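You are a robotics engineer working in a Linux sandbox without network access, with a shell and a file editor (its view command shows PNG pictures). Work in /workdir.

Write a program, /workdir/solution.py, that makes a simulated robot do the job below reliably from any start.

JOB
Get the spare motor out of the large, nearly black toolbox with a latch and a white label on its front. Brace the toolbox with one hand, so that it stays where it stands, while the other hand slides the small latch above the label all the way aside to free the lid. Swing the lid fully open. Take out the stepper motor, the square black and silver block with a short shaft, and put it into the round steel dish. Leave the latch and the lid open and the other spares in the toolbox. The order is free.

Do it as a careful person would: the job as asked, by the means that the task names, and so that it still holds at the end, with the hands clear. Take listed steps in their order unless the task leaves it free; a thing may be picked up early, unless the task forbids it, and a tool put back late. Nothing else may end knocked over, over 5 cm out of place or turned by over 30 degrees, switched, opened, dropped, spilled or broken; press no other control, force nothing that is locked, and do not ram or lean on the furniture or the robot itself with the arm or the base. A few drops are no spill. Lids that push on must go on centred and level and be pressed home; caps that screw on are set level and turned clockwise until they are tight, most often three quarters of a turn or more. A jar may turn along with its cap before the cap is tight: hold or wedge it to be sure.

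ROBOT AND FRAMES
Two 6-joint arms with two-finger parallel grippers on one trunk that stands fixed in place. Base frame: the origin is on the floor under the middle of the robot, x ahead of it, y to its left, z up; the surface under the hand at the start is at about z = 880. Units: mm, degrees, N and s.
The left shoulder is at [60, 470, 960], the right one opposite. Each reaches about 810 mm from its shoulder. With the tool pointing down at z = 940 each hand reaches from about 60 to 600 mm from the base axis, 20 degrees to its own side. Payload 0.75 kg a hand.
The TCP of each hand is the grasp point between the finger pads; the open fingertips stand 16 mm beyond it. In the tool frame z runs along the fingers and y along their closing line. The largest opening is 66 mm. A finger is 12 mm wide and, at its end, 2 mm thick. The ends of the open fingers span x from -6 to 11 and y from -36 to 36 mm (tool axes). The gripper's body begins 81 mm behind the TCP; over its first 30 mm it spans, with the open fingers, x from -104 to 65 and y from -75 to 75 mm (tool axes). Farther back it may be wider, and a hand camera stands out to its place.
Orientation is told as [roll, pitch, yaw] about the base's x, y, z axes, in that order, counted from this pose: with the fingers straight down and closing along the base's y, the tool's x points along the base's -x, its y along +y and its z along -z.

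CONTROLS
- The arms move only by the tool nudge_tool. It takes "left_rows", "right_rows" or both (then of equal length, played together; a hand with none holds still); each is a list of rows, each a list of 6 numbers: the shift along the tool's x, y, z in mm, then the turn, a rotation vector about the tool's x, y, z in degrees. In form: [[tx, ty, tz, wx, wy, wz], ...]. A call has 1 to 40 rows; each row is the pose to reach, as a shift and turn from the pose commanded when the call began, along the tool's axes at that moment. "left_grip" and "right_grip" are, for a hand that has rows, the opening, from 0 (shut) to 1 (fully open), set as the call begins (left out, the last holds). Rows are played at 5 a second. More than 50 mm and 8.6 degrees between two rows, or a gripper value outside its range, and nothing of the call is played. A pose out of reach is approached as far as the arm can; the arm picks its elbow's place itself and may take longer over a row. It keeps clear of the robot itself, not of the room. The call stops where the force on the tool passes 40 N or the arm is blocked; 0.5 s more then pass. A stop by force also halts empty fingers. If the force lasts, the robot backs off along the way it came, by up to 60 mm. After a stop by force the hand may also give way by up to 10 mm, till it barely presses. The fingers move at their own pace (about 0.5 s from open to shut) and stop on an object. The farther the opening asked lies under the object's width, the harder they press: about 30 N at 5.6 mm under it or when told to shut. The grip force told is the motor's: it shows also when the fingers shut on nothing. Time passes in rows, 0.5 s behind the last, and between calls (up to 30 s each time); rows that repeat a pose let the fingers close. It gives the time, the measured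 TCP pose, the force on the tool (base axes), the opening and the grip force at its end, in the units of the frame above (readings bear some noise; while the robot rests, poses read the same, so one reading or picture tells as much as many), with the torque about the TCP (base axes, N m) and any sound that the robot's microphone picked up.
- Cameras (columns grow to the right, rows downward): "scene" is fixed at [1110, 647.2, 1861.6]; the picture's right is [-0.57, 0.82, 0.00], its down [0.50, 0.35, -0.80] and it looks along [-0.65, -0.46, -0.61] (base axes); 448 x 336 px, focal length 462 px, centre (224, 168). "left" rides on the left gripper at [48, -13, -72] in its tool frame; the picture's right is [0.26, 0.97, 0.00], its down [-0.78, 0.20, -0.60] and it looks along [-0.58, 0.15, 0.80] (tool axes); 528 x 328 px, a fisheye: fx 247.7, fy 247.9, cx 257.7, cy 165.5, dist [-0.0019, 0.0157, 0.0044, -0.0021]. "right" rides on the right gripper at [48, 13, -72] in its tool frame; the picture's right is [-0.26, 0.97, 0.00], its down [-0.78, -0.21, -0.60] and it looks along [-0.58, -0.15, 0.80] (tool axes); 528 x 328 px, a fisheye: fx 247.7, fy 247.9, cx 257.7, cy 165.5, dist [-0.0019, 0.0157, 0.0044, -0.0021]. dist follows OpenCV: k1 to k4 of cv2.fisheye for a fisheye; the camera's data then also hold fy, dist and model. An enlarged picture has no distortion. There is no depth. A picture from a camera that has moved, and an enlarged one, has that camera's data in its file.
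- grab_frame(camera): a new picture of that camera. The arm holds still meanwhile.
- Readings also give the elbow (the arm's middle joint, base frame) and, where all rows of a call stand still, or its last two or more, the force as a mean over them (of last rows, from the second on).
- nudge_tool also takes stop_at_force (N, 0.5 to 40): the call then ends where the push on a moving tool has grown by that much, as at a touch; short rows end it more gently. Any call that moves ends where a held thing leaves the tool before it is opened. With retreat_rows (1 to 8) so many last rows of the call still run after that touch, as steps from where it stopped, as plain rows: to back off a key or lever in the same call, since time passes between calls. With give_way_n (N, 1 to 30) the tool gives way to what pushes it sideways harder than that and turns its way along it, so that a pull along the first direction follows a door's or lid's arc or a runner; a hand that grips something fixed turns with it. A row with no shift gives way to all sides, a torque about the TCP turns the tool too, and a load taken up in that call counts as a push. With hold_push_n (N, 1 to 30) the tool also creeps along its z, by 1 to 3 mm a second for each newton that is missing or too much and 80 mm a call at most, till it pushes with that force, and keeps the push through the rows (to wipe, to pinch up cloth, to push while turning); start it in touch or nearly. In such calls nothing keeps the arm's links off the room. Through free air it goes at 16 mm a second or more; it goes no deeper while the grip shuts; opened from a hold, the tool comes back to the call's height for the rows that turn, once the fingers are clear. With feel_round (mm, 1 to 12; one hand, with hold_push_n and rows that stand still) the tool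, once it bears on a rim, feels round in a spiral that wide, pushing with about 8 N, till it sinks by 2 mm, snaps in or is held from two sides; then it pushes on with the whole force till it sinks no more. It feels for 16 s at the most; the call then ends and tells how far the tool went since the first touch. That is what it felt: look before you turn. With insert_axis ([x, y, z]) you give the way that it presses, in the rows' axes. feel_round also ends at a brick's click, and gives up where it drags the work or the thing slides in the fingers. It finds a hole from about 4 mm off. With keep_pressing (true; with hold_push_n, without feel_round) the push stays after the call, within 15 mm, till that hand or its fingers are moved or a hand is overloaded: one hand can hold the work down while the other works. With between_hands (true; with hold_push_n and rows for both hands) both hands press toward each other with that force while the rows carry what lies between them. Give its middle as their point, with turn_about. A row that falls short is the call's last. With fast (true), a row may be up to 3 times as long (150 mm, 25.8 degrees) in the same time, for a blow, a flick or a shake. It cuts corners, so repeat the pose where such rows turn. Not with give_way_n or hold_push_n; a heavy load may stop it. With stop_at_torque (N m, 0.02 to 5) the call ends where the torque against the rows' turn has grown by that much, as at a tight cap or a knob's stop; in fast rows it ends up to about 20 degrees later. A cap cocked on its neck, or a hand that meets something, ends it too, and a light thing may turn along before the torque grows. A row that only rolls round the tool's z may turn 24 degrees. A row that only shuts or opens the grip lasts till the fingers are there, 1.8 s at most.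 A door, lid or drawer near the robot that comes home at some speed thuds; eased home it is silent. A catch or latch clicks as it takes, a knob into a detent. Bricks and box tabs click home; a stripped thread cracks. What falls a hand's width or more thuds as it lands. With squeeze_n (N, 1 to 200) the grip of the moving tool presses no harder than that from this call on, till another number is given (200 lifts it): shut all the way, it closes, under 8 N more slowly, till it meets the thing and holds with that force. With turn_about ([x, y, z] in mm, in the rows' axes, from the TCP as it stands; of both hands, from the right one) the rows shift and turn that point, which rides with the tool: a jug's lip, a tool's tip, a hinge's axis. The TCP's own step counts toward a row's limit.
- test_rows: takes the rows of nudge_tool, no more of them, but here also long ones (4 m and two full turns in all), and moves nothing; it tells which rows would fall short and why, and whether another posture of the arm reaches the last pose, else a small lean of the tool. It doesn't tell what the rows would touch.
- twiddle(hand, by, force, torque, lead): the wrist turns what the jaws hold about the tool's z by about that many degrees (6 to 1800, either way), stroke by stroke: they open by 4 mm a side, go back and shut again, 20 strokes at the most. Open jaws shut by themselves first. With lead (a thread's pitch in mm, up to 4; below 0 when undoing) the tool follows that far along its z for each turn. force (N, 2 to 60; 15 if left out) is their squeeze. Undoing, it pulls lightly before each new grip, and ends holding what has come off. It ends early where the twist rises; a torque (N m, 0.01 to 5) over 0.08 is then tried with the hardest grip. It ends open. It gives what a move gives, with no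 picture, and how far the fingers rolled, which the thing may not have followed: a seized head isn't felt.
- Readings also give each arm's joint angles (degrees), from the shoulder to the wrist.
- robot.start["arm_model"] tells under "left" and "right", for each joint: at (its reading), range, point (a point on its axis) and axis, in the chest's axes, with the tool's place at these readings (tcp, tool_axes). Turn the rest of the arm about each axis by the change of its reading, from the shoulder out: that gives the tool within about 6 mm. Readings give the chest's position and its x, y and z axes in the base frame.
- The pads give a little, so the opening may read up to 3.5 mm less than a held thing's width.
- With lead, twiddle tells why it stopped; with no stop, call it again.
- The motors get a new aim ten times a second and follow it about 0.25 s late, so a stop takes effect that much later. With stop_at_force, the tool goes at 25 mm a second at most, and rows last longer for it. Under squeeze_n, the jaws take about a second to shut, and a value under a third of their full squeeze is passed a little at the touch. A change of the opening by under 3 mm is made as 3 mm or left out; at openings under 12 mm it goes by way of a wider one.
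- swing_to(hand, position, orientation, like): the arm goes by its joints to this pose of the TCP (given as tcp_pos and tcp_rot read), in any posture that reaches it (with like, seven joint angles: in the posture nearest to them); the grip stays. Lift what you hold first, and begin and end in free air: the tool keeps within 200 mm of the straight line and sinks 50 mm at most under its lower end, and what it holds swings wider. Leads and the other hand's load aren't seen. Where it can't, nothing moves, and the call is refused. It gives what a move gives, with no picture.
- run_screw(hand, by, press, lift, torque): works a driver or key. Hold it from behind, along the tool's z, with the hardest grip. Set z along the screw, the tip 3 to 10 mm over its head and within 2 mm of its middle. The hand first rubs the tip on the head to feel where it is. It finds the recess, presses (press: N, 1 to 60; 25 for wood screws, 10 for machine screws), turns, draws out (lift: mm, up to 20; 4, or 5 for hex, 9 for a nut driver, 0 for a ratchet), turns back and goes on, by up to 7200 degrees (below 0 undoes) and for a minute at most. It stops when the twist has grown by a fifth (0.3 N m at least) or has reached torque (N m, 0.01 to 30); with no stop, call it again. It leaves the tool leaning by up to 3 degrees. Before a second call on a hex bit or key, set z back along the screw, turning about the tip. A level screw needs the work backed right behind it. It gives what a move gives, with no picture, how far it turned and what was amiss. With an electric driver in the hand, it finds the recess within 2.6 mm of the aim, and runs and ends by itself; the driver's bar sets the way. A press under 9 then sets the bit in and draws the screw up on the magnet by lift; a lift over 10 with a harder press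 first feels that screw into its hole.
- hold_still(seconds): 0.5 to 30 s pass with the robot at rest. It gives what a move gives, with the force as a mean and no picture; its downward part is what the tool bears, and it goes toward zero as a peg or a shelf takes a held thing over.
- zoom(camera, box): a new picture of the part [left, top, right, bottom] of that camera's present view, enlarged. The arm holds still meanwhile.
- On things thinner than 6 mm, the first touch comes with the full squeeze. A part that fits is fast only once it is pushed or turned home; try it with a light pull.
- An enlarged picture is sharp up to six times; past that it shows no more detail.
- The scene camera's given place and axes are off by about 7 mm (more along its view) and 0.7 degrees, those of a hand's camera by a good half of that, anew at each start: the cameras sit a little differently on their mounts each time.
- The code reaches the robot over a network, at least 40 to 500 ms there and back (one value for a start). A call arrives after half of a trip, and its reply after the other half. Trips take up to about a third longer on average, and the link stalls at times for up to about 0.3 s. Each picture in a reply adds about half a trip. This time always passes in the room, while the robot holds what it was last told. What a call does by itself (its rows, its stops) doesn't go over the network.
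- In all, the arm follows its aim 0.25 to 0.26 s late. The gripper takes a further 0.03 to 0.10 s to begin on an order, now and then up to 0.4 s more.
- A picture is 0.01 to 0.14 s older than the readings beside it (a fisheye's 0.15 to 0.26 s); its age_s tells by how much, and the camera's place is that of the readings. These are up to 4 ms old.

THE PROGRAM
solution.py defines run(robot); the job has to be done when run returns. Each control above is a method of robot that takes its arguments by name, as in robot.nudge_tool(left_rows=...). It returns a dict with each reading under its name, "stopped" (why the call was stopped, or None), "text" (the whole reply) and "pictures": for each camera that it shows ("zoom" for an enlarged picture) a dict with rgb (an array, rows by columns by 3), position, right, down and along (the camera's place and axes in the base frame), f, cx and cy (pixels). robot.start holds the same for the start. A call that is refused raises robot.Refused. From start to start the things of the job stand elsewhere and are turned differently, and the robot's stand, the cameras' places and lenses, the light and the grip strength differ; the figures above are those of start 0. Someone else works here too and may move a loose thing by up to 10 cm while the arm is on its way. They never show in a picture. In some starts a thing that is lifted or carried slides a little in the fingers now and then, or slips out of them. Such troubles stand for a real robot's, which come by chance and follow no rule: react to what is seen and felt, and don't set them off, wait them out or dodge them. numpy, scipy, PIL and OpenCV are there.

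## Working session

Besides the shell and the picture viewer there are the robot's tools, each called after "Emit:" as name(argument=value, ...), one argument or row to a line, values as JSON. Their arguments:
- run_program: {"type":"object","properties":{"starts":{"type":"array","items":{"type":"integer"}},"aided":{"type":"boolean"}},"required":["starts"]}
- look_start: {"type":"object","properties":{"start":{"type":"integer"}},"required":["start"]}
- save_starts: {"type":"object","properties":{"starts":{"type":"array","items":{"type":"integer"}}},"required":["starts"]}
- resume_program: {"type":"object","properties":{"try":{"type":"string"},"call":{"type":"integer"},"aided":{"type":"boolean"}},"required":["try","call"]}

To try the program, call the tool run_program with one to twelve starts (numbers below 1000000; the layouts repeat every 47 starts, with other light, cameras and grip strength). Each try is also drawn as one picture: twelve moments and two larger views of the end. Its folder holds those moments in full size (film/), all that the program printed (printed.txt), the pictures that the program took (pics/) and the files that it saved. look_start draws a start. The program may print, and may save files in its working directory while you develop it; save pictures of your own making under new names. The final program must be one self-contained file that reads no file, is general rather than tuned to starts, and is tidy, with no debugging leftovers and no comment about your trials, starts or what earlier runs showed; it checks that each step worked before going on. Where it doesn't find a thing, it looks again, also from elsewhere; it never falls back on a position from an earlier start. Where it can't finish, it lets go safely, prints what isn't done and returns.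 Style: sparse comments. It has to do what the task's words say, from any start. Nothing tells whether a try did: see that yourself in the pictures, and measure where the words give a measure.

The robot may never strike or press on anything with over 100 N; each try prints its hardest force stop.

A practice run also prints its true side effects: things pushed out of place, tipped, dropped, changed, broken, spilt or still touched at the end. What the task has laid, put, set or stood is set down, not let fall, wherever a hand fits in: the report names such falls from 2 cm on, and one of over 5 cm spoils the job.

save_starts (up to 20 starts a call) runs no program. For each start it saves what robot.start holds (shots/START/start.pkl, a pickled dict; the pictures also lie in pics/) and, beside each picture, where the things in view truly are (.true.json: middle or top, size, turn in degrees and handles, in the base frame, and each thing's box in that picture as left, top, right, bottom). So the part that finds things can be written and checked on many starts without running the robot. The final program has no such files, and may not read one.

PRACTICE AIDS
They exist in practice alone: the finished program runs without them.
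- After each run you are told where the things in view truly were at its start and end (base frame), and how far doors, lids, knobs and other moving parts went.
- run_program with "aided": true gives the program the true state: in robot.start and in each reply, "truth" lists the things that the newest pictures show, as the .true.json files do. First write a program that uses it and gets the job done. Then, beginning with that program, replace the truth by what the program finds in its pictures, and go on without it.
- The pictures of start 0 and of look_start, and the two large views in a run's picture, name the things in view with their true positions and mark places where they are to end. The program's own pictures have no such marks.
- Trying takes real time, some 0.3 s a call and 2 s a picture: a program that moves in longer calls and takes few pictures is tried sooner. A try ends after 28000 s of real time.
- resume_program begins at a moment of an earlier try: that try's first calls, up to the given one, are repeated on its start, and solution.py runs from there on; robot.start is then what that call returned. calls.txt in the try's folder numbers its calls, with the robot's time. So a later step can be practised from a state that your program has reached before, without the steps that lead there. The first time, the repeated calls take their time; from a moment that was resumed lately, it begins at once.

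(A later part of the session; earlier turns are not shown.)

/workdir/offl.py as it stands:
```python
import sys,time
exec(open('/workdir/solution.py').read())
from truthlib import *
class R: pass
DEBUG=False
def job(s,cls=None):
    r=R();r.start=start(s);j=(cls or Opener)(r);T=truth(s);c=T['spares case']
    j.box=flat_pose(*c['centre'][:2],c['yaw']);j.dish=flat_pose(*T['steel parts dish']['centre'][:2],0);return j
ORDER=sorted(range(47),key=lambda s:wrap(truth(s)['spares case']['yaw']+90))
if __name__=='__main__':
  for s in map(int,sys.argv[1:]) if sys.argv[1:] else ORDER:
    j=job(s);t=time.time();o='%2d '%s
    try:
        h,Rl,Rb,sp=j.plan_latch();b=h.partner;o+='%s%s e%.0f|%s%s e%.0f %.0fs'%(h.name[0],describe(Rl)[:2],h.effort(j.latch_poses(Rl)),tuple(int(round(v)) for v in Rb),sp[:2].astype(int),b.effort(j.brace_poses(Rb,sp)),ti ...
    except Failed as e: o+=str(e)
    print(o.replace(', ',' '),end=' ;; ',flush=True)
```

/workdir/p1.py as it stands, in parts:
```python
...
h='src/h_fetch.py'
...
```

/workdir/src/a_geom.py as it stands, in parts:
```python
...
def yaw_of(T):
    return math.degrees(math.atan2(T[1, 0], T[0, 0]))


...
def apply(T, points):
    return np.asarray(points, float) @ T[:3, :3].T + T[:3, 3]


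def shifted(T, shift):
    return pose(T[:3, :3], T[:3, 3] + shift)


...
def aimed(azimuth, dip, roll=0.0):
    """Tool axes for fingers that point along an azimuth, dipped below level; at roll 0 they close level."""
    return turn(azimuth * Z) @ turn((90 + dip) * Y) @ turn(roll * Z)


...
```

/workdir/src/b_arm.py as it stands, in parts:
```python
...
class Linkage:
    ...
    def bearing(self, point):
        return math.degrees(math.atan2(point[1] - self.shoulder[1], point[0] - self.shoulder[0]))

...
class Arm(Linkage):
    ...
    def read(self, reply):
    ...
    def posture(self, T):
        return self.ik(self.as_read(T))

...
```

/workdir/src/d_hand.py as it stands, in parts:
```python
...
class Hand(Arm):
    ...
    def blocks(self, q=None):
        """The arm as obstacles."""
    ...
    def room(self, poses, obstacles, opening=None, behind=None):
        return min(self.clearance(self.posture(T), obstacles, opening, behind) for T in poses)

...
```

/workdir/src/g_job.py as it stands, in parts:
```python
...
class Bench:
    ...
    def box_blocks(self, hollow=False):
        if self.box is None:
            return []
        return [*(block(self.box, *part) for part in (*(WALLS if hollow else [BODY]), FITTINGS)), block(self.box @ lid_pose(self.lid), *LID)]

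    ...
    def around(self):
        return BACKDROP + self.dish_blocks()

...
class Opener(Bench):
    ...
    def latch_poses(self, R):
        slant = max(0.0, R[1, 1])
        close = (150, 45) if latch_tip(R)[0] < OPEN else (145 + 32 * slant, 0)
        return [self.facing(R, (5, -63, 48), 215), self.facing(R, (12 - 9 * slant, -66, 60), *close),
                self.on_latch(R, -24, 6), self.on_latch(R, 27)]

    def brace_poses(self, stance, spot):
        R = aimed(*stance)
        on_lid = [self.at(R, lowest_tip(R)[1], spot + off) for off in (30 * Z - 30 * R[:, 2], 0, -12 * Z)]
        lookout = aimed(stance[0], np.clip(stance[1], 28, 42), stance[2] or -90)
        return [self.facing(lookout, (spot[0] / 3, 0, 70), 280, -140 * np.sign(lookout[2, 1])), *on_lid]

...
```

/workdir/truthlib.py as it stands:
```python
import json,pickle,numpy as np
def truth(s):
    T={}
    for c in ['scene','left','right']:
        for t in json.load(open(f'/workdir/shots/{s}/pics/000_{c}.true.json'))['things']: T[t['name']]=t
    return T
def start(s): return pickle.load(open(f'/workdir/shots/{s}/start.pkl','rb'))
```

```bash
cd /workdir; cat > t48.py <<'E'
exec(open('offl.py').read().split("if __name__")[0])
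s=int(sys.argv[1]);j=job(s);j.box=shifted(j.box,(float(sys.argv[2]),float(sys.argv[3]),0));h=j.right;b=j.left;R_=aimed(int(sys.argv[4]),31)
busy=j.around()+[k for T in j.latch_poses(R_) for k in h.blocks(h.posture(T))]
for x,y in ((-72,-42),(-87,-42),(-72,-22),(-80,-22),(-87,-22),(-99,-22),(-72,0)):
  for dip in (20,28,36):
    o=[]
    for aside,roll in itertools.product((-16,0,16),(-90,)):
        spot=np.array([x,y,105.]);st=(b.bearing(apply(j.box,spot))-yaw_of(j.box)+aside,dip,roll);P=j.brace_poses(st,spot);q=b.posture(P[2])
        if q is None: o.append('-');continue
        o.append('q%.0f busy%.0f box%.0f'%(q[2],b.room([P[2]],busy,66),b.room([P[2]],j.box_blocks(),66,60)))
    print(x,y,dip,o)
E
python3 t48.py 1 4 -10 71; for s in 226 190 213; do echo "## $s"; grep -vE "^  (sight|dish|label)|^calib|== latched|^   latch|^SURVEY|== survey" runs/041_start$s/out.txt | awk '/^== seek/{p=1} p' | cut -c1-110 | sed 's/the held thing left.*/SLIP/' | tr '\n' '|' | sed 's/  */ /g'; echo; done
```

```text
-72 -42 20 ['q47 busy41 box-8', 'q54 busy42 box-8', 'q49 busy43 box-3']
-72 -42 28 ['q31 busy39 box5', 'q40 busy39 box5', 'q33 busy42 box7']
-72 -42 36 ['-', '-', '-']
-87 -42 20 ['q52 busy51 box-8', 'q57 busy51 box-3', 'q53 busy51 box3']
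-87 -42 28 ['q38 busy43 box5', 'q45 busy43 box5', 'q40 busy43 box8']
-87 -42 36 ['-', '-', '-']
-72 -22 20 ['q56 busy56 box-3', 'q62 busy57 box-3', 'q58 busy57 box-3']
-72 -22 28 ['q44 busy51 box5', 'q50 busy51 box5', 'q46 busy54 box7']
-72 -22 36 ['q16 busy42 box17', 'q31 busy43 box17', 'q23 busy48 box17']
-80 -22 20 ['q58 busy60 box-3', 'q63 busy61 box-3', 'q60 busy62 box-2']
-80 -22 28 ['q47 busy52 box6', 'q52 busy52 box7', 'q48 busy54 box7']
-80 -22 36 ['q25 busy43 box17', 'q35 busy43 box17', 'q29 busy47 box17']
-87 -22 20 ['q60 busy63 box-3', 'q65 busy63 box-3', 'q61 busy63 box4']
-87 -22 28 ['q49 busy54 box6', 'q54 busy54 box7', 'q50 busy55 box8']
-87 -22 36 ['q30 busy45 box17', 'q38 busy45 box17', 'q33 busy47 box17']
-99 -22 20 ['q63 busy68 box-3', 'q67 busy68 box-3', 'q64 busy68 box15']
-99 -22 28 ['q52 busy60 box7', 'q57 busy59 box7', 'q54 busy59 box17']
-99 -22 36 ['q36 busy51 box17', 'q42 busy50 box17', 'q38 busy50 box22']
-72 0 20 ['q65 busy75 box-0', 'q69 busy75 box5', 'q66 busy74 box-2']
-72 0 28 ['q55 busy67 box7', 'q59 busy68 box9', 'q56 busy72 box7']
-72 0 36 ['q39 busy58 box17', 'q45 busy59 box17', 'q41 busy65 box17']
## 226
== seek|plan to get a view 11.2| outline 0.72| anchor right [-0.4 -3.4 -8.9] [-1.3 1.3 0.6] 10 2| motor 0.98 0 [-82.3 -19.5 36.4] 5| body 0.8 [-81.8 -24.5 39. ]|plan to take the motor 28.7|== pick|pick right 15.0 (46, 74, 21) 1.2| outline 0.68| anchor right [3.3 0.2 5.5] [ 0.2 2. -0.2] 6 4| motor 0.68 0 [-83.7 -21.1 39.2] 5| shift [ 3.4 -1.8 -0.2] 0.7| motor 0.0 0 [-58.5 -34.9 40.6] -22|Setback: the motor is not where it was|== seek|plan to get a view 11.1| outline 0.7| anchor right [ -0.5 -3.6 -10.4] [-1.3 1.4 0.7] 11 2| motor 0.98 0 [-82.3 -19.9 34.8] 6| body 0.78 [-81.7 -24.4 39. ]|plan to take the motor 29.6|== pick|pick right 15.0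 (46, 74, 21) 1.3| outline 0.69| anchor right [ 4. -0. 5.6] [ 0.4 1.9 -0.5] 7 3| motor 0.0 0 [-83.8 -21.3 38.8] 5| motor 0.0 0 [-59.7 -7.9 39.5] -1|Setback: the motor is not where it was|== seek|plan to get a view 11.8| outline 0.78| anchor right [ 3.5 -3.5 -5.7] [-1.8 2.4 1.1] 8 3| motor 0.98 0 [-82.8 -21.3 39.2] 6| body 0.83 [-82.8 -24.5 39. ]|plan to take the motor 22.0|== pick|pick right 22.0 (34, 75, 0) 1.1| outline 0.72| anchor right [1.4 1.4 3.7] [-0.4 1.2 -0.7] 6 4| motor 0.65 0 [-83.9 -21.7 40.5] 6| shift [ 2.3 -1.8 -1.5] 0.1| motor 0.0 0 [-63.9 -35.3 40.1] -36|Setback: the motor is not where it was|== seek|plan to get a view 14.1| outline 0.79| anchor right [14.3 -9.1 -6. ] [-2. 2.4 3.4] 18 5| motor 0.98 0 [-83.9 -20.2 39.3] 6| body 0.74 [-82.8 -21.1 39. ]|plan to take the motor 19.2|== pick|pick right 16.0 (56, 74, 21) 1.6| outline 0.7| anchor right [ 1.5 -0.9 3.5] [ 0.7 1.1 -0.2] 20 5| motor 0.59 0 [-84.2 -22. 40.3] 6| shift [ 0.7 1.5 -1.3] 0.1| motor 0.56 0 [-83.9 -19.9 38.7] 6| shift [ 1.6 -0.4 0.3] -0.0| at grasp [2.3 1.6 6.5]| width 4.2|== put|plan to set the motor down 4.2| carry 18 [[517, -25, 1009], [487, -55, 1039], [457, -55, 1039], [427, -55, 1009], [397, -55, 979], [367, -25|plan to set the motor down 2.1|put (68, 67, 0) [291. 101. 951.]| down [ 2.5 2.6 11.5] 4.2|== seek|plan to get a view 2.0| motor 0.92 1 [-172.4 223.9 51.5] 28|Done: the toolbox is open and the motor is in the dish.|
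## 190
== seek|plan to get a view 2.0| outline 0.81| anchor right [3. 1. 1.3] [1. 1.9 0.4] 3 2| motor 0.98 0 [-83. -21.7 38.7] 6| body 0.81 [-82.9 -21.1 39. ]|plan to take the motor 12.9|== pick|pick right 22.0 (20, 90, 0) 6.9| outline 0.7| anchor right [-2.8 -1.1 0.6] [0.3 0.6 0.7] 2 3| motor 0.95 0 [-83.9 -21.9 39.1] 6| shift [ 0.7 1. -0.1] 0.1| motor 0.98 0 [-84.2 -20.4 38.3] 7| shift [ 1.4 -0.3 0.7] -0.8| at grasp [0.7 1.3 0.5]| width 4.0|REPLY right stopped in row 5 (right hand): SLIP|Setback: stopped in row 5 (right hand): SLIP|== seek|plan to get a view 2.0| outline 0.86| anchor right [2.9 1.2 0.5] [1. 1.9 0.4] 3 2| motor 0.98 0 [-86.5 -14.9 38.1] -11| body 0.8 [-86.4 -14.4 39. ]|plan to take the motor 12.9|== pick|pick right 22.0 (21, 90, 0) 9.2| outline 0.74| anchor right [-2.6 -1.7 0.7] [0.7 0.5 0.6] 1 3| motor 0.88 0 [-87.1 -15.1 38.4] -11| shift [0.5 0.8 0.6] 0.1| motor 0.87 0 [-89. -14.8 34.1] -10| shift [2.4 1.2 4.9] -0.7| at grasp [0.4 0.4 1.9]| width 4.1|== put|plan to set the motor down inf|plan to set the motor down 8.7|put (31, 90, 0) [ 282. -139. 937.]| carry 10 [[375, -84, 1009], [345, -114, 1039], [315, -144, 1009], [280, -140, 973]]| down [0.4 0.5 2.7] 4.0|== seek|plan to get a view 1.8| motor 0.98 1 [-182.7 -31.8 43.6] 5|plan to take the motor 2.7|== pick|pick left 22.0 (-40, 55, 0) 34.9| motor 0.69 1 [-185.2 -31.3 28.5] 8| shift [6.2 0.4 7.5] -2.7| motor 0.62 2 [-187.7 -20. 50.2] 5| shift [ 12.2 -9.5 -14.2] 0.3|Setback: the motor does not stand as it did|== seek|plan to get a view 1.7| motor 0.98 1 [-186.9 -35.5 40. ] 4|plan to take the motor 2.5|== pick|pick left 22.0 (-50, 55, 180) 27.1| motor 0.98 1 [-192.4 -26.2 31.4] 7| shift [10.3 -7.1 4.6] -3.5| motor 0.98 1 [-182.9 -36.9 37.8] 4| shift [-2.2 0. -1.8] -0.1| at grasp [ 0.2 -2. 0.7]| width 0.0|Setback: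 the motor is not in the fingers|== seek|plan to get a view 1.8| motor 0.89 1 [-199.5 -103.1 44.8] -12|plan to take the motor 10.5|== pick|pick right 22.0 (-24, 45, 180) 40.4| motor 0.98 3 [-191. -91.1 46.4] -12| shift [ 0.4 -18.2 -10.4] -0.3| motor 0.98 3 [-200.4 -108.7 32.8] -11| shift [3.5 1.5 3.2] -0.9| at grasp [ 0.5 -1.1 1. ]| width 4.1|== put|plan to set the motor down 7.5| carry 0 False|Setback: the dish is not where it was|plan to set the motor down 6.8|put (9, 37, 180) [297. 38. 933.]| carry 11 [[329, 203, 1005], [329, 173, 1005], [299, 143, 1005], [299, 113, 975], [299, 83, 975], [310, 40, 9| down [1.5 0.7 5.8] 4.2|== seek|plan to get a view 1.8| motor 0.98 1 [-105.7 140.6 32.6] 25|plan to take the motor 2.3|== pick|pick left 22.0 (-66, 64, -167) 25.1| motor 0.98 1 [-106. 141.2 33.2] 24| shift [0.4 1. 2.8] 0.3| motor 0.98 2 [-103.7 141.1 36.4] 25| shift [-1.8 0.4 -0.4] -0.1| at grasp [0.2 0.3 1. ]| width 4.1|== put|plan to set the motor down 1.2| carry 16 [[307, 48, 938], [307, 78, 968], [337, 108, 998], [337, 138, 998], [337, 168, 998], [330, 200, 996]|plan to set the motor down 0.5|put (-75, 65, 180) [280. 207. 946.]| down [ 3.8 -2.4 4.3] 4.2|== seek|plan to get a view 1.9| motor 0.92 1 [-80.5 300.4 57.9] 16|Done: the toolbox is open and the motor is in the dish.|
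## 213
== seek|plan to get a view 1.9| outline 0.8| anchor right [-0.5 1.1 -5.6] [-2.4 -0.3 0.6] 6 2| motor 0.98 0 [-82.1 -21.7 38.4] 6| body 0.78 [-83. -21. 39.]|plan to take the motor 12.0|== pick|pick right 22.0 (20, 90, 0) 6.2| outline 0.5| anchor right [-4. 3.4 13.2] [-1.1 1.2 -1.6] 10 4| motor 0.89 0 [-88.6 -18.8 48.1] 5| shift [ 6. -0.7 -9.1] 0.9| motor 0.98 1 [-81.2 -22. 36.4] 6| shift [-2. 0.6 2.6] 0.2| at grasp [-0.8 -0.3 1. ]| width 21.3|Setback: the motor is not in the fingers|== seek|plan to get a view 2.0| outline 0.83| anchor right [ 0.2 0.4 -4.3] [-2. 0.1 0.7] 4 2| motor 0.98 0 [-83.3 -20.9 39.2] 15| body 0.79 [-83.8 -19.9 39. ]|plan to take the motor 11.6|== pick|pick right 22.0 (20, 90, 0) 7.1| outline 0.49| motor 0.96 0 [-83.3 -20.5 36.1] 15| shift [-0.6 0.5 2.9] -0.7| motor 0.98 1 [-83.3 -21.4 37.9] 14| shift [-0.8 1.3 1.1] 0.2| at grasp [-0. 0.1 1.3]| width 4.2|== put|plan to set the motor down inf|plan to set the motor down 7.9|put (29, 90, 0) [ 282. -169. 937.]| carry 12 [[372, -102, 1011], [342, -102, 1041], [312, -102, 1041], [282, -132, 1011], [280, -170, 973]]| down [ 1.2 -0.5 -0.1] 4.2|== seek|plan to get a view 1.8| motor 0.98 0 [-183.4 -53.4 40.9] 22|plan to take the motor 3.1|== pick|pick left 22.0 (-51, 50, 180) 28.1| motor 0.98 1 [-178.1 -54.5 24. ] 25| shift [-4.4 -0.4 12. ] -2.7| motor 0.98 3 [-173.1 -52.8 39.5] 23| shift [-8.7 -3.2 -3.5] -0.7| at grasp [ 0.2 -1.7 5.9]| width 4.2|== put|plan to set the motor down 0.5| carry 17 [[276, -170, 941], [246, -140, 941], [246, -110, 941], [246, -80, 941], [246, -50, 941], [246, -20,|plan to set the motor down 0.5|put (4, 50, 180) [325. 130. 944.]| down [ 2.9 -3.1 3.8] 4.2|== seek|plan to get a view 1.7| motor 0.72 0 [-73. 208.7 53.2] -30|Done: the toolbox is open and the motor is in the dish.|
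```

```bash
cd /workdir && ls && wc -l src/*.py && cat build.sh ed.py && cat src/g_job.py
```

```text
__pycache__
ba.py
build.sh
e1.py
e10.py
e11.py
e2.py
e3.py
e4.py
e5.py
e6.py
e7.py
e8.py
e9.py
ed.py
ex1.py
ex2.py
ex3.py
ex4.py
fing.py
fix.pkl
fr.py
kept.py
kfit.py
lg.sh
lib0.py
ls.sh
lv.sh
mont.py
mp.py
o1.txt
o2.txt
offc.py
offd.py
offl.py
offm.py
offm2.py
p1.py
p2.py
pics
rect.py
runs
shots
sk.py
sol_old.py
solution.py
src
src_bak1
src_bak2
src_bak3
src_bak4
src_bak5
src_bak6
start0
summ.py
t1.py
t10.py
t11.py
t12.py
t13.py
t14.py
t15.py
t16.py
t17.py
t18.py
t19.py
t2.py
t20.py
t21.py
t22.py
t23.py
t24.py
t25.py
t26.py
t27.py
t28.py
t29.py
t3.py
t30.py
t31.py
t32.py
t33.py
t34.py
t35.py
t36.py
t37.py
t38.py
t39.py
t4.py
t40.py
t41.py
t42.py
t43.py
t44.py
t45.py
t46.py
t47.py
t48.py
t5.py
t6.py
t7.py
t8.py
t9.py
tab.py
top.py
truthlib.py
v
   161 src/a_geom.py
   236 src/b_arm.py
   187 src/c_view.py
   162 src/d_hand.py
   196 src/e_things.py
   100 src/f_motor.py
   553 src/g_job.py
   364 src/h_fetch.py
    87 src/i_main.py
    32 src/x1.py
     9 src/x2.py
    28 src/y1.py
    34 src/y2.py
    14 src/y3.py
     9 src/y4.py
    21 src/y5.py
  2193 total
cd /workdir; cat src/[a-i]_*.py src/x1.py src/x2.py > solution.py
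def sub(f,a,b,n=1):
    s=open(f).read();assert a in s,(f,a);open(f,'w').write(s.replace(a,b) if n==0 else s.replace(a,b,n))
def between(f,a,b,new):
    s=open(f).read();i=s.index(a);k=s.index(b,i) if b else len(s);open(f,'w').write(s[:i]+new+s[k:])


# ---------------------------------------------------------------- the bench

BOX_LOOKOUTS = ((250, 270, 45), (200, 340, 30), (250, 230, 62), (330, 330, 50))  # camera x, y to its own side, azimuth
DISH_LOOKOUTS = ((220, 340, 0), (200, 230, 30), (330, 330, 50))


def tight(room, least, ample):
    return math.inf if room < least else 4 * max(0.0, (ample - room) / (ample - least)) ** 2


def least_costly(options, extra):
    """Of (cost, plan) pairs, the one whose cost and further cost, dearer to reckon, sum least."""
    best = (math.inf, None)
    for cost, plan in sorted(options, key=lambda option: option[0]):
        if cost >= best[0]:
            break
        best = min(best, (cost + extra(plan), plan), key=lambda option: option[0])
    return best


class Bench:
    """Both hands, and what is known of the things before them."""

    def __init__(self, robot):
        self.robot = robot
        self.hands = self.right, self.left = Hand(robot, "right"), Hand(robot, "left")
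        self.right.partner, self.left.partner = self.left, self.right
        self.box = self.dish = self.table_edge = None
        self.lid, self.label, self.setbacks, self.views = 0.0, 0.0, 0, []
        self.chance = np.random.default_rng(0)
        self.retreat = None

    def box_blocks(self, hollow=False):
        if self.box is None:
            return []
        return [*(block(self.box, *part) for part in (*(WALLS if hollow else [BODY]), FITTINGS)), block(self.box @ lid_pose(self.lid), *LID)]

    def dish_blocks(self, hollow=False):
        if self.dish is None:
            return []
        r = DISH_RADIUS
        if hollow:
            return [block(self.dish @ pose(turn(a * Z)), (r - 8, -20, 0), (r, 20, DISH_HEIGHT)) for a in range(0, 360, 30)]
        return [block(self.dish @ pose(turn(a * Z)), (-r, -r / 2, 0), (r, r / 2, DISH_HEIGHT)) for a in (0, 45, 90, 135)]

    def around(self):
        return BACKDROP + self.dish_blocks()

    def obstacles(self, hand):
        return self.box_blocks() + self.around() + hand.partner.blocks()

    def shaken(self, options):
        """After setbacks the costs are shaken, so that another way gets its turn."""
        return [(cost + 0.7 * max(0, self.setbacks - 1) * self.chance.random(), plan) for cost, plan in options]

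    def cheapest(self, options, extra, what):
        cost, plan = least_costly(self.shaken(options), extra)
        if DEBUG: print('plan', what, round(cost, 1))
        if plan is None:
            raise NoWay(f"found no way {what}")
        return plan

    def go(self, hand, target, opening=OPEN, pace=40.0):
        if not len(hand.cargo):
            hand.opening = opening
        goal = hand.posture(target)
        if goal is None:
            raise NoWay(f"the {hand.name} hand cannot reach")
        hand.travel(goal, self.obstacles(hand), pace)

    def withdraw(self):
        """Take a hand that is close to things out again, by the way noted for it."""
        if self.retreat:
            hand, poses = self.retreat
            self.retreat = None
            hand.move(*poses, pace=8, load=0)

    def park(self, hand):
        if not len(hand.cargo):
            hand.opening = OPEN
        if np.abs(hand.q - PARKED).max() > 5:
            hand.travel(PARKED, self.obstacles(hand))

    def look(self, hand, points, margin):
        view = hand.look(points, margin)
        hand.partner.hide_from(view)
        return view

    def scene_view(self):
        reply = self.robot.grab_frame(camera="scene")
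        view = View(reply["pictures"]["scene"], camera_pose(reply["pictures"]["scene"]))
        for hand in self.hands:
            hand.hide_from(view)
        if DEBUG: keep(None, view, reply)
        return view

    def anchor(self, hand, view, known, seen):
        """Take the hand's true pose from where it sees a thing whose pose is known."""
        tool = known @ inv(seen) @ hand.tool
        far, angle = gap(tool, hand.reading)
        if DEBUG: print('  anchor', hand.name, (tool - hand.tool)[:3, 3].round(1), rotvec(tool[:3, :3] @ hand.tool[:3, :3].T).round(1), round(far), round(angle))
        if far > 60 or angle > 14:
            raise Lost("a thing is no longer where it was")
        hand.locate(tool)
        view.camera = hand.tool @ hand.camera

    def fix_on_outline(self, hand, least=0.5):
        view = self.look(hand, apply(self.box, box_corners(self.lid)), 0.25)
        quality, seen = find_box(view, self.lid, near(self.box, 60, 10), yaw_of(self.box) + np.arange(-12, 13, 4))
        if DEBUG: print('  outline', round(quality, 2))
        if quality < least:
            raise Lost("the toolbox is not where it was")
        self.anchor(hand, view, self.box, seen)
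        return view

    def fix_from_around(self, hand):
        """A side that is seen edge-on mirrors the table, so a poor fit of the outline is tried again from nearby."""
        start, back = hand.tool, -heading(hand.bearing(self.box[:3, 3]))
        for shift in (50 * back + 20 * Z, 70 * Z + 20 * back):
            with contextlib.suppress(Lost):
                return self.fix_on_outline(hand, 0.6)
            with contextlib.suppress(NoWay):
                self.go(hand, shifted(start, shift))
        return self.fix_on_outline(hand)

    def calibrate(self, hand):
        for change in (0, 22, -22):
            if not hand.calibrated:
                if change:
                    hand.travel(PARKED + (change, 0, 0, 0, 0, 0), self.obstacles(hand))
                hand.calibrate()

    # ---- finding the toolbox and the dish

    def look_out(self, x, y, azimuth):
        for hand in self.hands:
            hand.locate(hand.reading)
            self.go(hand, placed(aimed(azimuth * hand.side, 62), hand.camera[:3, 3], (x, 30 - y * hand.side, 1300)))
        views = [(hand.look_around(), hand) for hand in self.hands]
        self.views += [view for view, _ in views]
        return views

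    def sight_box(self, view, hand, lids):
        """The toolbox as one camera has it: the view, and for each lid angle the fit's quality, pose and evidence."""
        if self.box is None or lids == [0]:
            places, yaws = BENCH[BENCH[:, 0] > 270], range(0, 180, 8)
        else:
            places, yaws = near(self.box, 150), yaw_of(self.box) + np.arange(-40, 41, 8)
        fits = [find_box(view, lid, places, yaws) for lid in lids]
        quality, box = max(fits, key=lambda fit: fit[0])
        if quality > 0.45 and hand:
            view = self.look(hand, apply(box, box_corners(max(lids))), 0.15)
            fits = [max(fit_box(view, box, lid), find_box(view, lid, near(box, 48), yaw_of(box) + np.arange(-8, 9, 8)),
                        key=lambda fit: fit[0]) for lid in lids]
        if DEBUG: print('  sight', hand and hand.name, [round(float(v[0]), 2) for v in fits], [round(box_evidence(view, v[1], l)) for v, l in zip(fits, lids) if v[0]], box is not None and (box[:3, 3].round().tolist(), round(yaw_of(box))))
        return view, {lid: (quality, box, box_evidence(view, box, lid) if quality else 0) for lid, (quality, box) in zip(lids, fits)}

    def settle_box(self, sightings, lids):
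        lid = max(lids, key=lambda lid: sum(max(fits[lid][2], 0) for _, fits in sightings) + 25 * (lid in (0, LID_OPEN)))
        quality, best, _ = max((fits[lid] for _, fits in sightings), key=lambda fit: fit[0])
        if quality < 0.62:
            return False
        boxes, weights, label = [], [], 0.0
        for view, fits in sightings:
            quality, box, _ = fits[lid]
            if quality > 0.58 and gap(box, best)[0] < 80 and abs(wrap(yaw_of(box) - yaw_of(best), 180)) < 15:
                box = box if box[:3, 0] @ best[:3, 0] > 0 else box @ REVERSED
                label += label_evidence(view, box) - label_evidence(view, box @ REVERSED)
                boxes.append(levelled(view, box))
                weights.append(quality - 0.5)
        box = boxes[0]
        for k in range(1, len(boxes)):
            box = blend(box, boxes[k], weights[k] / sum(weights[:k + 1]))
        if DEBUG: print('  label', round(label, 1), len(boxes), 'lid', lid)
        self.box, self.lid, self.label = box @ REVERSED if lids == [0] and label < 0 else box, lid, abs(label)
        return True

    def find_front(self):
        """Face a long side of the toolbox, to tell by the label whether it is the front."""
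        eyes = [((x / 120) ** 2 + ((abs(y) - 260) / 60) ** 2, apply(self.box, (x, y, 270)))
                for x, y in grid((-120, 0, 120), (-260, -200, 200, 260))]
        points = np.r_[corners(*BODY), grid(np.arange(-85, 86, 34), (-63, 67), [44])]
        view = self.fix_from_around(self.take_viewpoint(apply(self.box, points), eyes)[0])
        label = label_evidence(view, self.box) - label_evidence(view, self.box @ REVERSED)
        if DEBUG: print('  front', round(label, 2))
        if abs(label) < 0.25:
            raise Lost("did not find the toolbox's label")
        self.box = self.box if label > 0 else self.box @ REVERSED

    def sight_dish(self, view, hand):
        quality, dish = find_dish(view, BENCH[distances(BENCH, self.box_blocks()) > 45])
        if quality > 0.3 and hand:
            view = self.look(hand, apply(dish, circle(DISH_RADIUS, DISH_HEIGHT, 8)[:, 0]), 0.5)
            view.hide(apply(self.box, corners(BODY[0], LID[1])))
            quality, dish = find_dish(view, near(dish, 40, 6))
        if DEBUG: print('  dish', hand and hand.name, round(quality, 2), dish is not None and dish[:3, 3].round())
        return quality, dish

    def settle_dish(self, sightings, least):
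        quality, dish = max(sightings, key=lambda fit: fit[0])
        if quality > least:
            self.dish = flat_pose(*np.mean([d[:2, 3] for q, d in sightings if q > least - 0.1 and gap(d, dish)[0] < 70], 0), 0)
        return quality > least

    def settle_edge(self):
        """Where the table begins in front of the robot."""
        xs, ys = np.arange(150, 330, 5), np.arange(-300, 400, 10)
        shares = [view.at(view.woody, grid(xs, ys, [TABLE]), 0).reshape(len(xs), -1).mean(1) for view in self.views]
        self.table_edge = np.median([xs[np.argmax(share >= 0.5 * share.max())] for share in shares])

    def survey(self, lids):
        """Find the toolbox, with its lid at one of these angles, and the dish."""
        self.views = []
        for lookout in np.roll(BOX_LOOKOUTS, -(self.setbacks // 3), 0):
            views = self.look_out(*lookout)
            sightings = [self.sight_box(view, hand, lids) for view, hand in views]
            if self.settle_box(sightings, lids) or self.settle_box(sightings + [self.sight_box(self.scene_view(), None, lids)], lids):
                break
        else:
            raise Failed("did not find the toolbox")
        dishes = [self.sight_dish(view, hand) for view, hand in views]
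        for lookout in DISH_LOOKOUTS:
            if self.settle_dish(dishes, 0.68):
                break
            dishes += [self.sight_dish(view, hand) for view, hand in self.look_out(*lookout)]
        else:
            if not self.settle_dish(dishes + [self.sight_dish(self.scene_view(), None)], 0.5):
                raise Failed("did not find the dish")
        self.settle_edge()
        if lids == [0] and self.label < 0.45 + 0.3 * self.setbacks:
            self.find_front()

    def take_viewpoint(self, points, eyes):
        """Bring a hand to where these points show, and give it and its pose; eyes are (cost, place of the camera)."""
        options = []
        for hand, (cost, eye) in itertools.product(self.hands, eyes):
            for aside, dip, roll in itertools.product((-40, 0, 40), (30, 45, 60, 75, 90), range(-135, 136, 45)):
                T = placed(aimed(hand.bearing(eye) + aside, dip, roll), hand.camera[:3, 3], eye)
                effort = hand.effort([T])
                if effort < math.inf:
                    options.append((cost + effort + tight(hand.sees(T, points), 2, 30) + (roll / 150) ** 2 + (aside / 80) ** 2, (hand, T)))
        things = self.box_blocks() + self.around()
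        hand, T = self.cheapest(options, lambda plan: tight(plan[0].room([plan[1]], things), 35, 70), "to get a view")
        self.park(hand.partner)
        self.go(hand, T)
        return hand, T


# ---------------------------------------------------------------- latch and lid

LATCH_LINE = np.array([0, -72.0, 85.0])
BRACE_FORCES = (35, 50, 66), (19, 24, 28)  # by elbow angle: a stretched arm reads more of its own friction as force
BRACE_STANCES = {(58, 0): 0.6, (66, 0): 0.0, (74, 0): 0.0,  # dip and roll: cost
                 **{(dip, roll): cost for dip, cost in ((12, 3.0), (20, 1.8), (28, 0.8), (36, 0.4), (45, 0.2)) for roll in (-90, 90)}}
OVERLOAD = 37.0


def latch_tip(R):
    """The opening and the point of the tool to push the latch with. Fingers that lie along the front are kept close together."""
    opening = OPEN if R[1, 1] < 0.7 else 22.0
    return opening, np.array([-1.3, opening / 2, TIP_Z])


def lowest_tip(R):
    """The opening and the point of the tool to press with: both tips together, or the back of the lower one.
    The fingers' narrow sides are slippery."""
    if abs(R[2, 1]) < 0.1:
        return 0.0, TIP
    return OPEN, TIP - np.sign(R[2, 1]) * (OPEN / 2 + 1) * Y


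class Brace:
    """A hand that presses on the lid and meets a push from the side."""

    def __init__(self, hand, tip):
        self.hand, self.tip, self.rest = hand, tip, hand.q
        self.press, self.counter = np.interp(hand.q[2], *BRACE_FORCES), np.zeros(6)

    def give(self, force):
        return self.hand.give(self.rest, self.tip) @ force

    def bear_down(self):
        """Press harder in steps, and less hard after a force stop."""
        self.counter = np.zeros(6)
        while True:
            try:
                for part in (0.3, 0.55, 0.8, 1):
                    self.hand.hold(self.rest, self.give(-part * self.press * Z))
                    self.rest = self.hand.q if part == 0.3 else self.rest
                break
            except Stopped:
                self.press -= 3
                if self.press < 12:
                    raise
        if DEBUG: print('   bear', round(self.press), self.hand.force, self.drift().round(1), true_box())
        self.rest = self.hand.q

    def drift(self):
        return apply(self.hand.fk(self.hand.q), self.tip) - apply(self.hand.fk(self.rest), self.tip)

    def holds(self):
        drift = self.drift()
        return drift[2] > -4 and np.linalg.norm(drift) < 14

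    def meet(self, push, direction):
        """Push back with the soft joints; shoulder and elbow are stiff enough."""
        force = np.clip(0.4 * push + 0.7 * max(0.0, self.drift() @ direction - 0.7), 0, 12) * (push > 0)
        counter = self.give(-force * direction) * (1, 0, 0, 1, 0, 1)
        if np.linalg.norm(self.hand.levers(self.rest, self.tip).T @ np.radians(counter - self.counter)) > 0.002:
            self.counter = counter
            self.hand.hold(self.rest, self.give(-self.press * Z) + counter)


class Opener(Bench):
    def __init__(self, robot):
        super().__init__(robot)
        self.unlatched, self.lid_tries = False, 0

    def at(self, R, tool_point, box_point):
        return self.box @ placed(R, tool_point, box_point)

    def facing(self, R, box_point, distance, aside=0.0):
        """A pose that has this point of the toolbox in the camera's free field."""
        return self.at(R, np.array([48 - 0.24 * distance, aside, distance - 72]), box_point)

    def fix_on_label(self, hand, margin=0.35):
        view = hand.look(apply(self.box, np.r_[LABEL, corners((-14, -74, 73), (40, -63, 96))]), margin)
        seen = find_label(view, self.box)
        if seen is None:
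            raise Lost("the label is not where it was")
        self.anchor(hand, view, self.box, seen)
        return view

    # ---- latch

    def on_latch(self, R, x, out=0.0):
        return self.at(R, latch_tip(R)[1], LATCH_LINE + (x, -out, 0))

    def latch_poses(self, R):
        slant = max(0.0, R[1, 1])
        close = (150, 45) if latch_tip(R)[0] < OPEN else (145 + 32 * slant, 0)
        return [self.facing(R, (5, -63, 48), 215), self.facing(R, (12 - 9 * slant, -66, 60), *close),
                self.on_latch(R, -24, 6), self.on_latch(R, 27)]

    def brace_poses(self, stance, spot):
        R = aimed(*stance)
        on_lid = [self.at(R, lowest_tip(R)[1], spot + off) for off in (30 * Z - 30 * R[:, 2], 0, -12 * Z)]
        lookout = aimed(stance[0], np.clip(stance[1], 28, 42), stance[2] or -90)
        return [self.facing(lookout, (spot[0] / 3, 0, 70), 280, -140 * np.sign(lookout[2, 1])), *on_lid]

    def brace_options(self, hand):
        options = []
        for x, y in itertools.product((-99, -87, -72, -50, -25, 0, 25, 50, 72, 87, 99), (-42, -22, 0, 25, 46)):
            spot = np.array([x, y, LID[1][2]])
            straight = hand.bearing(apply(self.box, spot)) - yaw_of(self.box)
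            overhang = max(0.0, 290 - apply(self.box, spot)[0])
            for aside, (dip, roll) in itertools.product((-32, -16, 0, 16, 32), BRACE_STANCES):
                stance = (straight + aside, dip, roll)
                cost = (x / 74) ** 6 + ((y + 60) / 30) ** 2 + (aside / 45) ** 2 + BRACE_STANCES[dip, roll] + (overhang / 15) ** 2
                options.append((cost + hand.effort(self.brace_poses(stance, spot)), (stance, spot)))
        return [option for option in options if option[0] < math.inf]

    def plan_brace(self, hand, R, options):
        helper = hand.partner
        busy = self.around() + [b for T in self.latch_poses(R) for b in hand.blocks(hand.posture(T))]

        def crowding(plan):
            poses, opening = self.brace_poses(*plan), lowest_tip(aimed(*plan[0]))[0]
            cost = 0.0
            for T, things, behind, least, ample in ((poses[2], busy, None, 18, 45), (poses[2], self.box_blocks(), 60, 5, 18)):
                cost += tight(helper.room([T], things, opening, behind), least, ample) if cost < math.inf else 0
            return cost + (tight(helper.room(poses[:2], busy, OPEN), 18, 35) if cost < math.inf else 0)

        return least_costly(options, crowding)

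    def plan_latch(self):
        braces = {hand: self.shaken(self.brace_options(hand)) for hand in self.hands}
        floor = {hand: min((cost for cost, _ in braces[hand]), default=math.inf) for hand in self.hands}
        options, chosen, along = [], {}, self.box[:3, 0]
        for hand, azimuth, dip in itertools.product(self.hands, range(36, 87, 7), (12, 18, 25, 31, 37, 44)):
            R = aimed(azimuth, dip)
            cost = hand.effort(self.latch_poses(R)) + ((azimuth - 78) / 20) ** 2 + ((dip - 37) / 14) ** 2
            if cost < math.inf:
                reading = np.linalg.norm(hand.drag(hand.posture(self.on_latch(R, 24)), along) + 10 * along)
                options.append((cost + (max(0.0, reading - 27) / 4) ** 2 + floor[hand.partner], (hand, azimuth, dip)))

        def further(plan):
            hand, R = plan[0], aimed(*plan[1:])
            cost = tight(hand.room(self.latch_poses(R), self.around(), latch_tip(R)[0]), 6, 35)
            if cost == math.inf or len(chosen) >= 8 and any(chosen.values()):
                return math.inf
            more, chosen[plan] = self.plan_brace(hand, R, braces[hand.partner])
            return cost + more - floor[hand.partner]

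        plan = self.cheapest(options, further, "to the latch with the toolbox braced")
        return plan[0], aimed(*plan[1:]), *chosen[plan]

    def push_latch(self, hand, R, brace, offset):
        """Push the thumb ridge in short steps, harder as needed, until the latch is at its end; the bracing hand pushes back."""
        along, start, tip = self.box[:3, 0], offset - RIDGE_HALF, latch_tip(R)[1]
        hand.move(self.on_latch(R, start - 23, 16))
        hand.settle(self.on_latch(R, start - 21, 6), 2.0, 6)
        for back in (17, 13, 9):
            hand.move(self.on_latch(R, start - back, 5.5), pace=5)
        idle = hand.felt(tip, along)
        hand.move(self.on_latch(R, start - 6, 1), pace=2, load=0)
        softness = 1000 * np.radians(hand.give(hand.q, tip) @ along) @ hand.levers(hand.q, tip) @ along
        step = np.clip(1.8 * softness, 1.1, 2.2)
        place, push, sliding, stuck = apply(inv(self.box) @ hand.tool, tip), 0.0, [], 0
        if DEBUG: print('  latch start', place.round(1), round(idle, 1), round(softness, 2))
        for _ in range(70):
            hand.move(self.on_latch(R, place[0] + step), pace=20, load=hand.give(hand.q, tip) @ along * (push + 0.3))
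            before, place = place, apply(inv(self.box) @ hand.tool, tip)
            push = max(0.1, hand.felt(tip, along) - idle)
            if not brace.holds() or place[0] < start - 18:
                break
            brace.meet(push, along)
            if DEBUG: print('   latch %.1f %.1f %.1f F%.1f r%.0f' % (*place, push, np.linalg.norm(hand.force)), 'brace %.1f %.1f %.1f' % tuple(brace.drift() @ self.box[:3, :3]), 'c%.1f p%.0f r%.0f' % (brace.counter[0], brace.press, np.linalg.norm(brace.hand.force)), true_box())
            stuck = stuck + 1 if place[0] - before[0] < 0.4 * step else 0
            if not stuck and place[0] > start + 5:
                sliding.append(push)
            beyond = place[0] - brace.drift() @ along - (LATCH_TRAVEL - RIDGE_HALF)
            home = stuck and push > np.median(sliding or [math.inf]) + (5 if beyond < -2.5 else 2.5 if stuck == 1 else 1.2)
            if home or beyond > 6 or push > 26 or np.linalg.norm(hand.force) > OVERLOAD:
                break
        for left in (0.6, 0.25):
            hand.move(self.on_latch(R, place[0] - 1), pace=20, load=hand.give(hand.q, tip) @ along * push * left)
            brace.meet(push * left * (left > 0.5), along)

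    def work_latch(self, hand, R, brace):
        """Push and look in turn, until the latch is seen at its end."""
        offset = 0.0
        for pushes_left in range(4, -1, -1):
            before, offset = offset, latch_offset(self.fix_on_label(hand), self.box)
            if DEBUG: print('  offset', offset, true_box()); stage('latched')
            if offset > LATCH_TRAVEL - 0.6 or min(before, offset) > LATCH_TRAVEL - 2:
                return
            if not pushes_left:
                raise Failed("the latch is not all the way aside")
            try:
                self.push_latch(hand, R, brace, offset)
            except Stopped:
                brace.press -= 2
                brace.bear_down()
            x = apply(inv(self.box) @ hand.tool, latch_tip(R)[1])[0]
            hand.move(self.on_latch(R, x - 7, 4), self.on_latch(R, x - 14, 25), pace=6)
            if not brace.holds():
                raise Lost("the bracing hand slipped")
            brace.meet(0.0, X)
            hand.move(self.latch_poses(R)[1])

    def slide_latch(self):
        hand, R, stance, spot = self.plan_latch()
        helper = hand.partner
        if DEBUG: stage('latch'); print('latch', hand.name, describe(R), 'brace', np.round(stance), spot)
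        far, close = self.latch_poses(R)[:2]
        self.go(helper, self.brace_poses(stance, spot)[0])
        self.go(hand, far, latch_tip(R)[0])
        self.fix_on_label(hand, 0.6)
        self.fix_from_around(helper)
        alike = [(cost, plan) for cost, plan in self.shaken(self.brace_options(helper)) if plan[0][2] == stance[2]]
        stance, spot = self.plan_brace(hand, R, alike)[1] or (stance, spot)
        if DEBUG: print('  brace', np.round(stance), spot)
        _, above, on_lid, _ = self.brace_poses(stance, spot)
        hand.move(close)
        if latch_offset(self.fix_on_label(hand), self.box) < LATCH_TRAVEL - 0.6:
            opening, tip = lowest_tip(aimed(*stance))
            self.go(helper, above, opening, 25)
            try:
                if not helper.touch_down(on_lid, 20):
                    raise Lost("the bracing hand did not meet the lid")
                brace = Brace(helper, tip)
                brace.bear_down()
                self.work_latch(hand, R, brace)
            finally:
                helper.hold(helper.q)
                helper.move(shifted(helper.tool, 12 * (Z - helper.tool[:3, 2])), above, pace=10)
                hand.move(far)
        self.unlatched = True
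        self.park(helper)

    # ---- lid

    def under_lid(self, R, angle, lid_point):
        """A pose with the lower fingertip, by its corner nearest to the toolbox, at a point of the lid."""
        tip = np.array([TIP_X + 5 * np.clip(R[1, 0] / 0.15, -1, 1), -np.sign(R[2, 1]) * OPEN / 2, TIP_Z])
        return self.at(R, tip, apply(lid_pose(angle), lid_point))

    def lid_poses(self, R, x):
        aside, label = -np.sign(R[2, 1]) * OPEN / 2, LABEL.mean(0)
        return [self.facing(R, label, 235, 1.6 * aside), self.facing(R, label, 180, 1.2 * aside), self.under_lid(R, 0, (x, -64, 82)),
                *(self.under_lid(R, angle, (x, -45, z)) for angle, z in ((22, 78), (60, 88), (LID_OPEN + 2, 88)))]

    def lip_lookout(self, hand, R, x):
        """Cost and pose of the place nearest to the lip from which the label still shows."""
        lip, things = self.lid_poses(R, x)[2], self.box_blocks() + self.around()
        shifts = grid(range(-30, 91, 10), range(-90, -29, 10), range(-20, 31, 10)) @ self.box[:3, :3].T
        margins = hand.sees(lip, apply(self.box, outline(LABEL, (5, 2, 5, 2))[:, 0]) - shifts[:, None])
        options = [(np.linalg.norm(shift) / 30 + tight(margin, 8, 26) / 4, shifted(lip, shift)) for shift, margin in zip(shifts, margins)]
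        return least_costly(sorted(options, key=lambda option: option[0])[:25],
                            lambda T: math.inf if hand.effort([T]) == math.inf else tight(hand.room([T], things, OPEN), 14, 22) / 4)

    def plan_lid(self):
        options = []
        for hand, azimuth, dip, roll, x in itertools.product(self.hands, range(34, 147, 8), (8, 14, 20, 26), (-90, 90), (-48, -60, -72)):
            R = aimed(azimuth, dip, roll)
            cost = hand.effort(self.lid_poses(R, x)) + ((azimuth - 90) / 30) ** 2 + ((dip - 18) / 10) ** 2 + ((x + 56) / 20) ** 2
            options.append((cost, (hand, R, x)))

        def further(plan):
            cost = tight(plan[0].room(self.lid_poses(*plan[1:])[:3], self.around(), OPEN), 8, 30)
            return cost + (0.4 * min(self.lip_lookout(*plan)[0], 5) if cost < math.inf else 0)

        return self.cheapest(options, further, "to the lid's lip")

    def open_lid(self):
        """Raise the lid by its lip, then reach under it and push it over to its stop."""
        hand, R, x = self.plan_lid()
        if DEBUG: stage('lid'); print('lid', hand.name, describe(R), x)
        far, close = self.lid_poses(R, x)[:2]
        self.park(hand.partner)
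        self.go(hand, far)
        self.fix_on_label(hand, 0.6)
        hand.move(close)
        self.fix_on_label(hand)
        closest = self.lip_lookout(hand, R, x)[1]
        if closest is not None:
            hand.move(closest, pace=10)
            with contextlib.suppress(Lost):
                self.fix_on_label(hand, 0.2)

        def at(angle, y, z):
            return self.under_lid(R, angle, (x, y, z))

        start, under = max(self.lid - 6, 0), -64 + 2 * min(self.lid_tries, 3)
        self.lid_tries += 1
        try:
            hand.move(at(start, -92, 82))
            if start < 20:
                hand.settle(at(start, -73, 82), pace=8)
                hand.settle(at(start, under, 82), pace=4)
                hand.move(*[at(angle, under, 90) for angle in np.arange(start, 25, 2)], pace=4, load=0)
                hand.move(at(24, -66, 76), pace=6)
                start = 22
            hand.move(at(start, -45, 78), pace=6)
            hand.move(*[at(angle, -45, 88) for angle in np.arange(start + 2, 90, 3)], pace=7)
            hand.move(*[at(angle, -45, 88) for angle in (90, 92, 94, LID_OPEN, LID_OPEN + 2)], pace=3, load=0)
            if DEBUG: print('   lid end', apply(inv(self.box @ lid_pose(96)) @ hand.tool @ inv(at(96, -45, 88)) @ self.box @ lid_pose(96), (x, -45, 88)).round(1))
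            self.lid = LID_OPEN
        finally:
            hand.move(shifted(hand.tool, -20 * self.box[:3, 1]), shifted(hand.tool, -70 * self.box[:3, 1]), pace=10)
```

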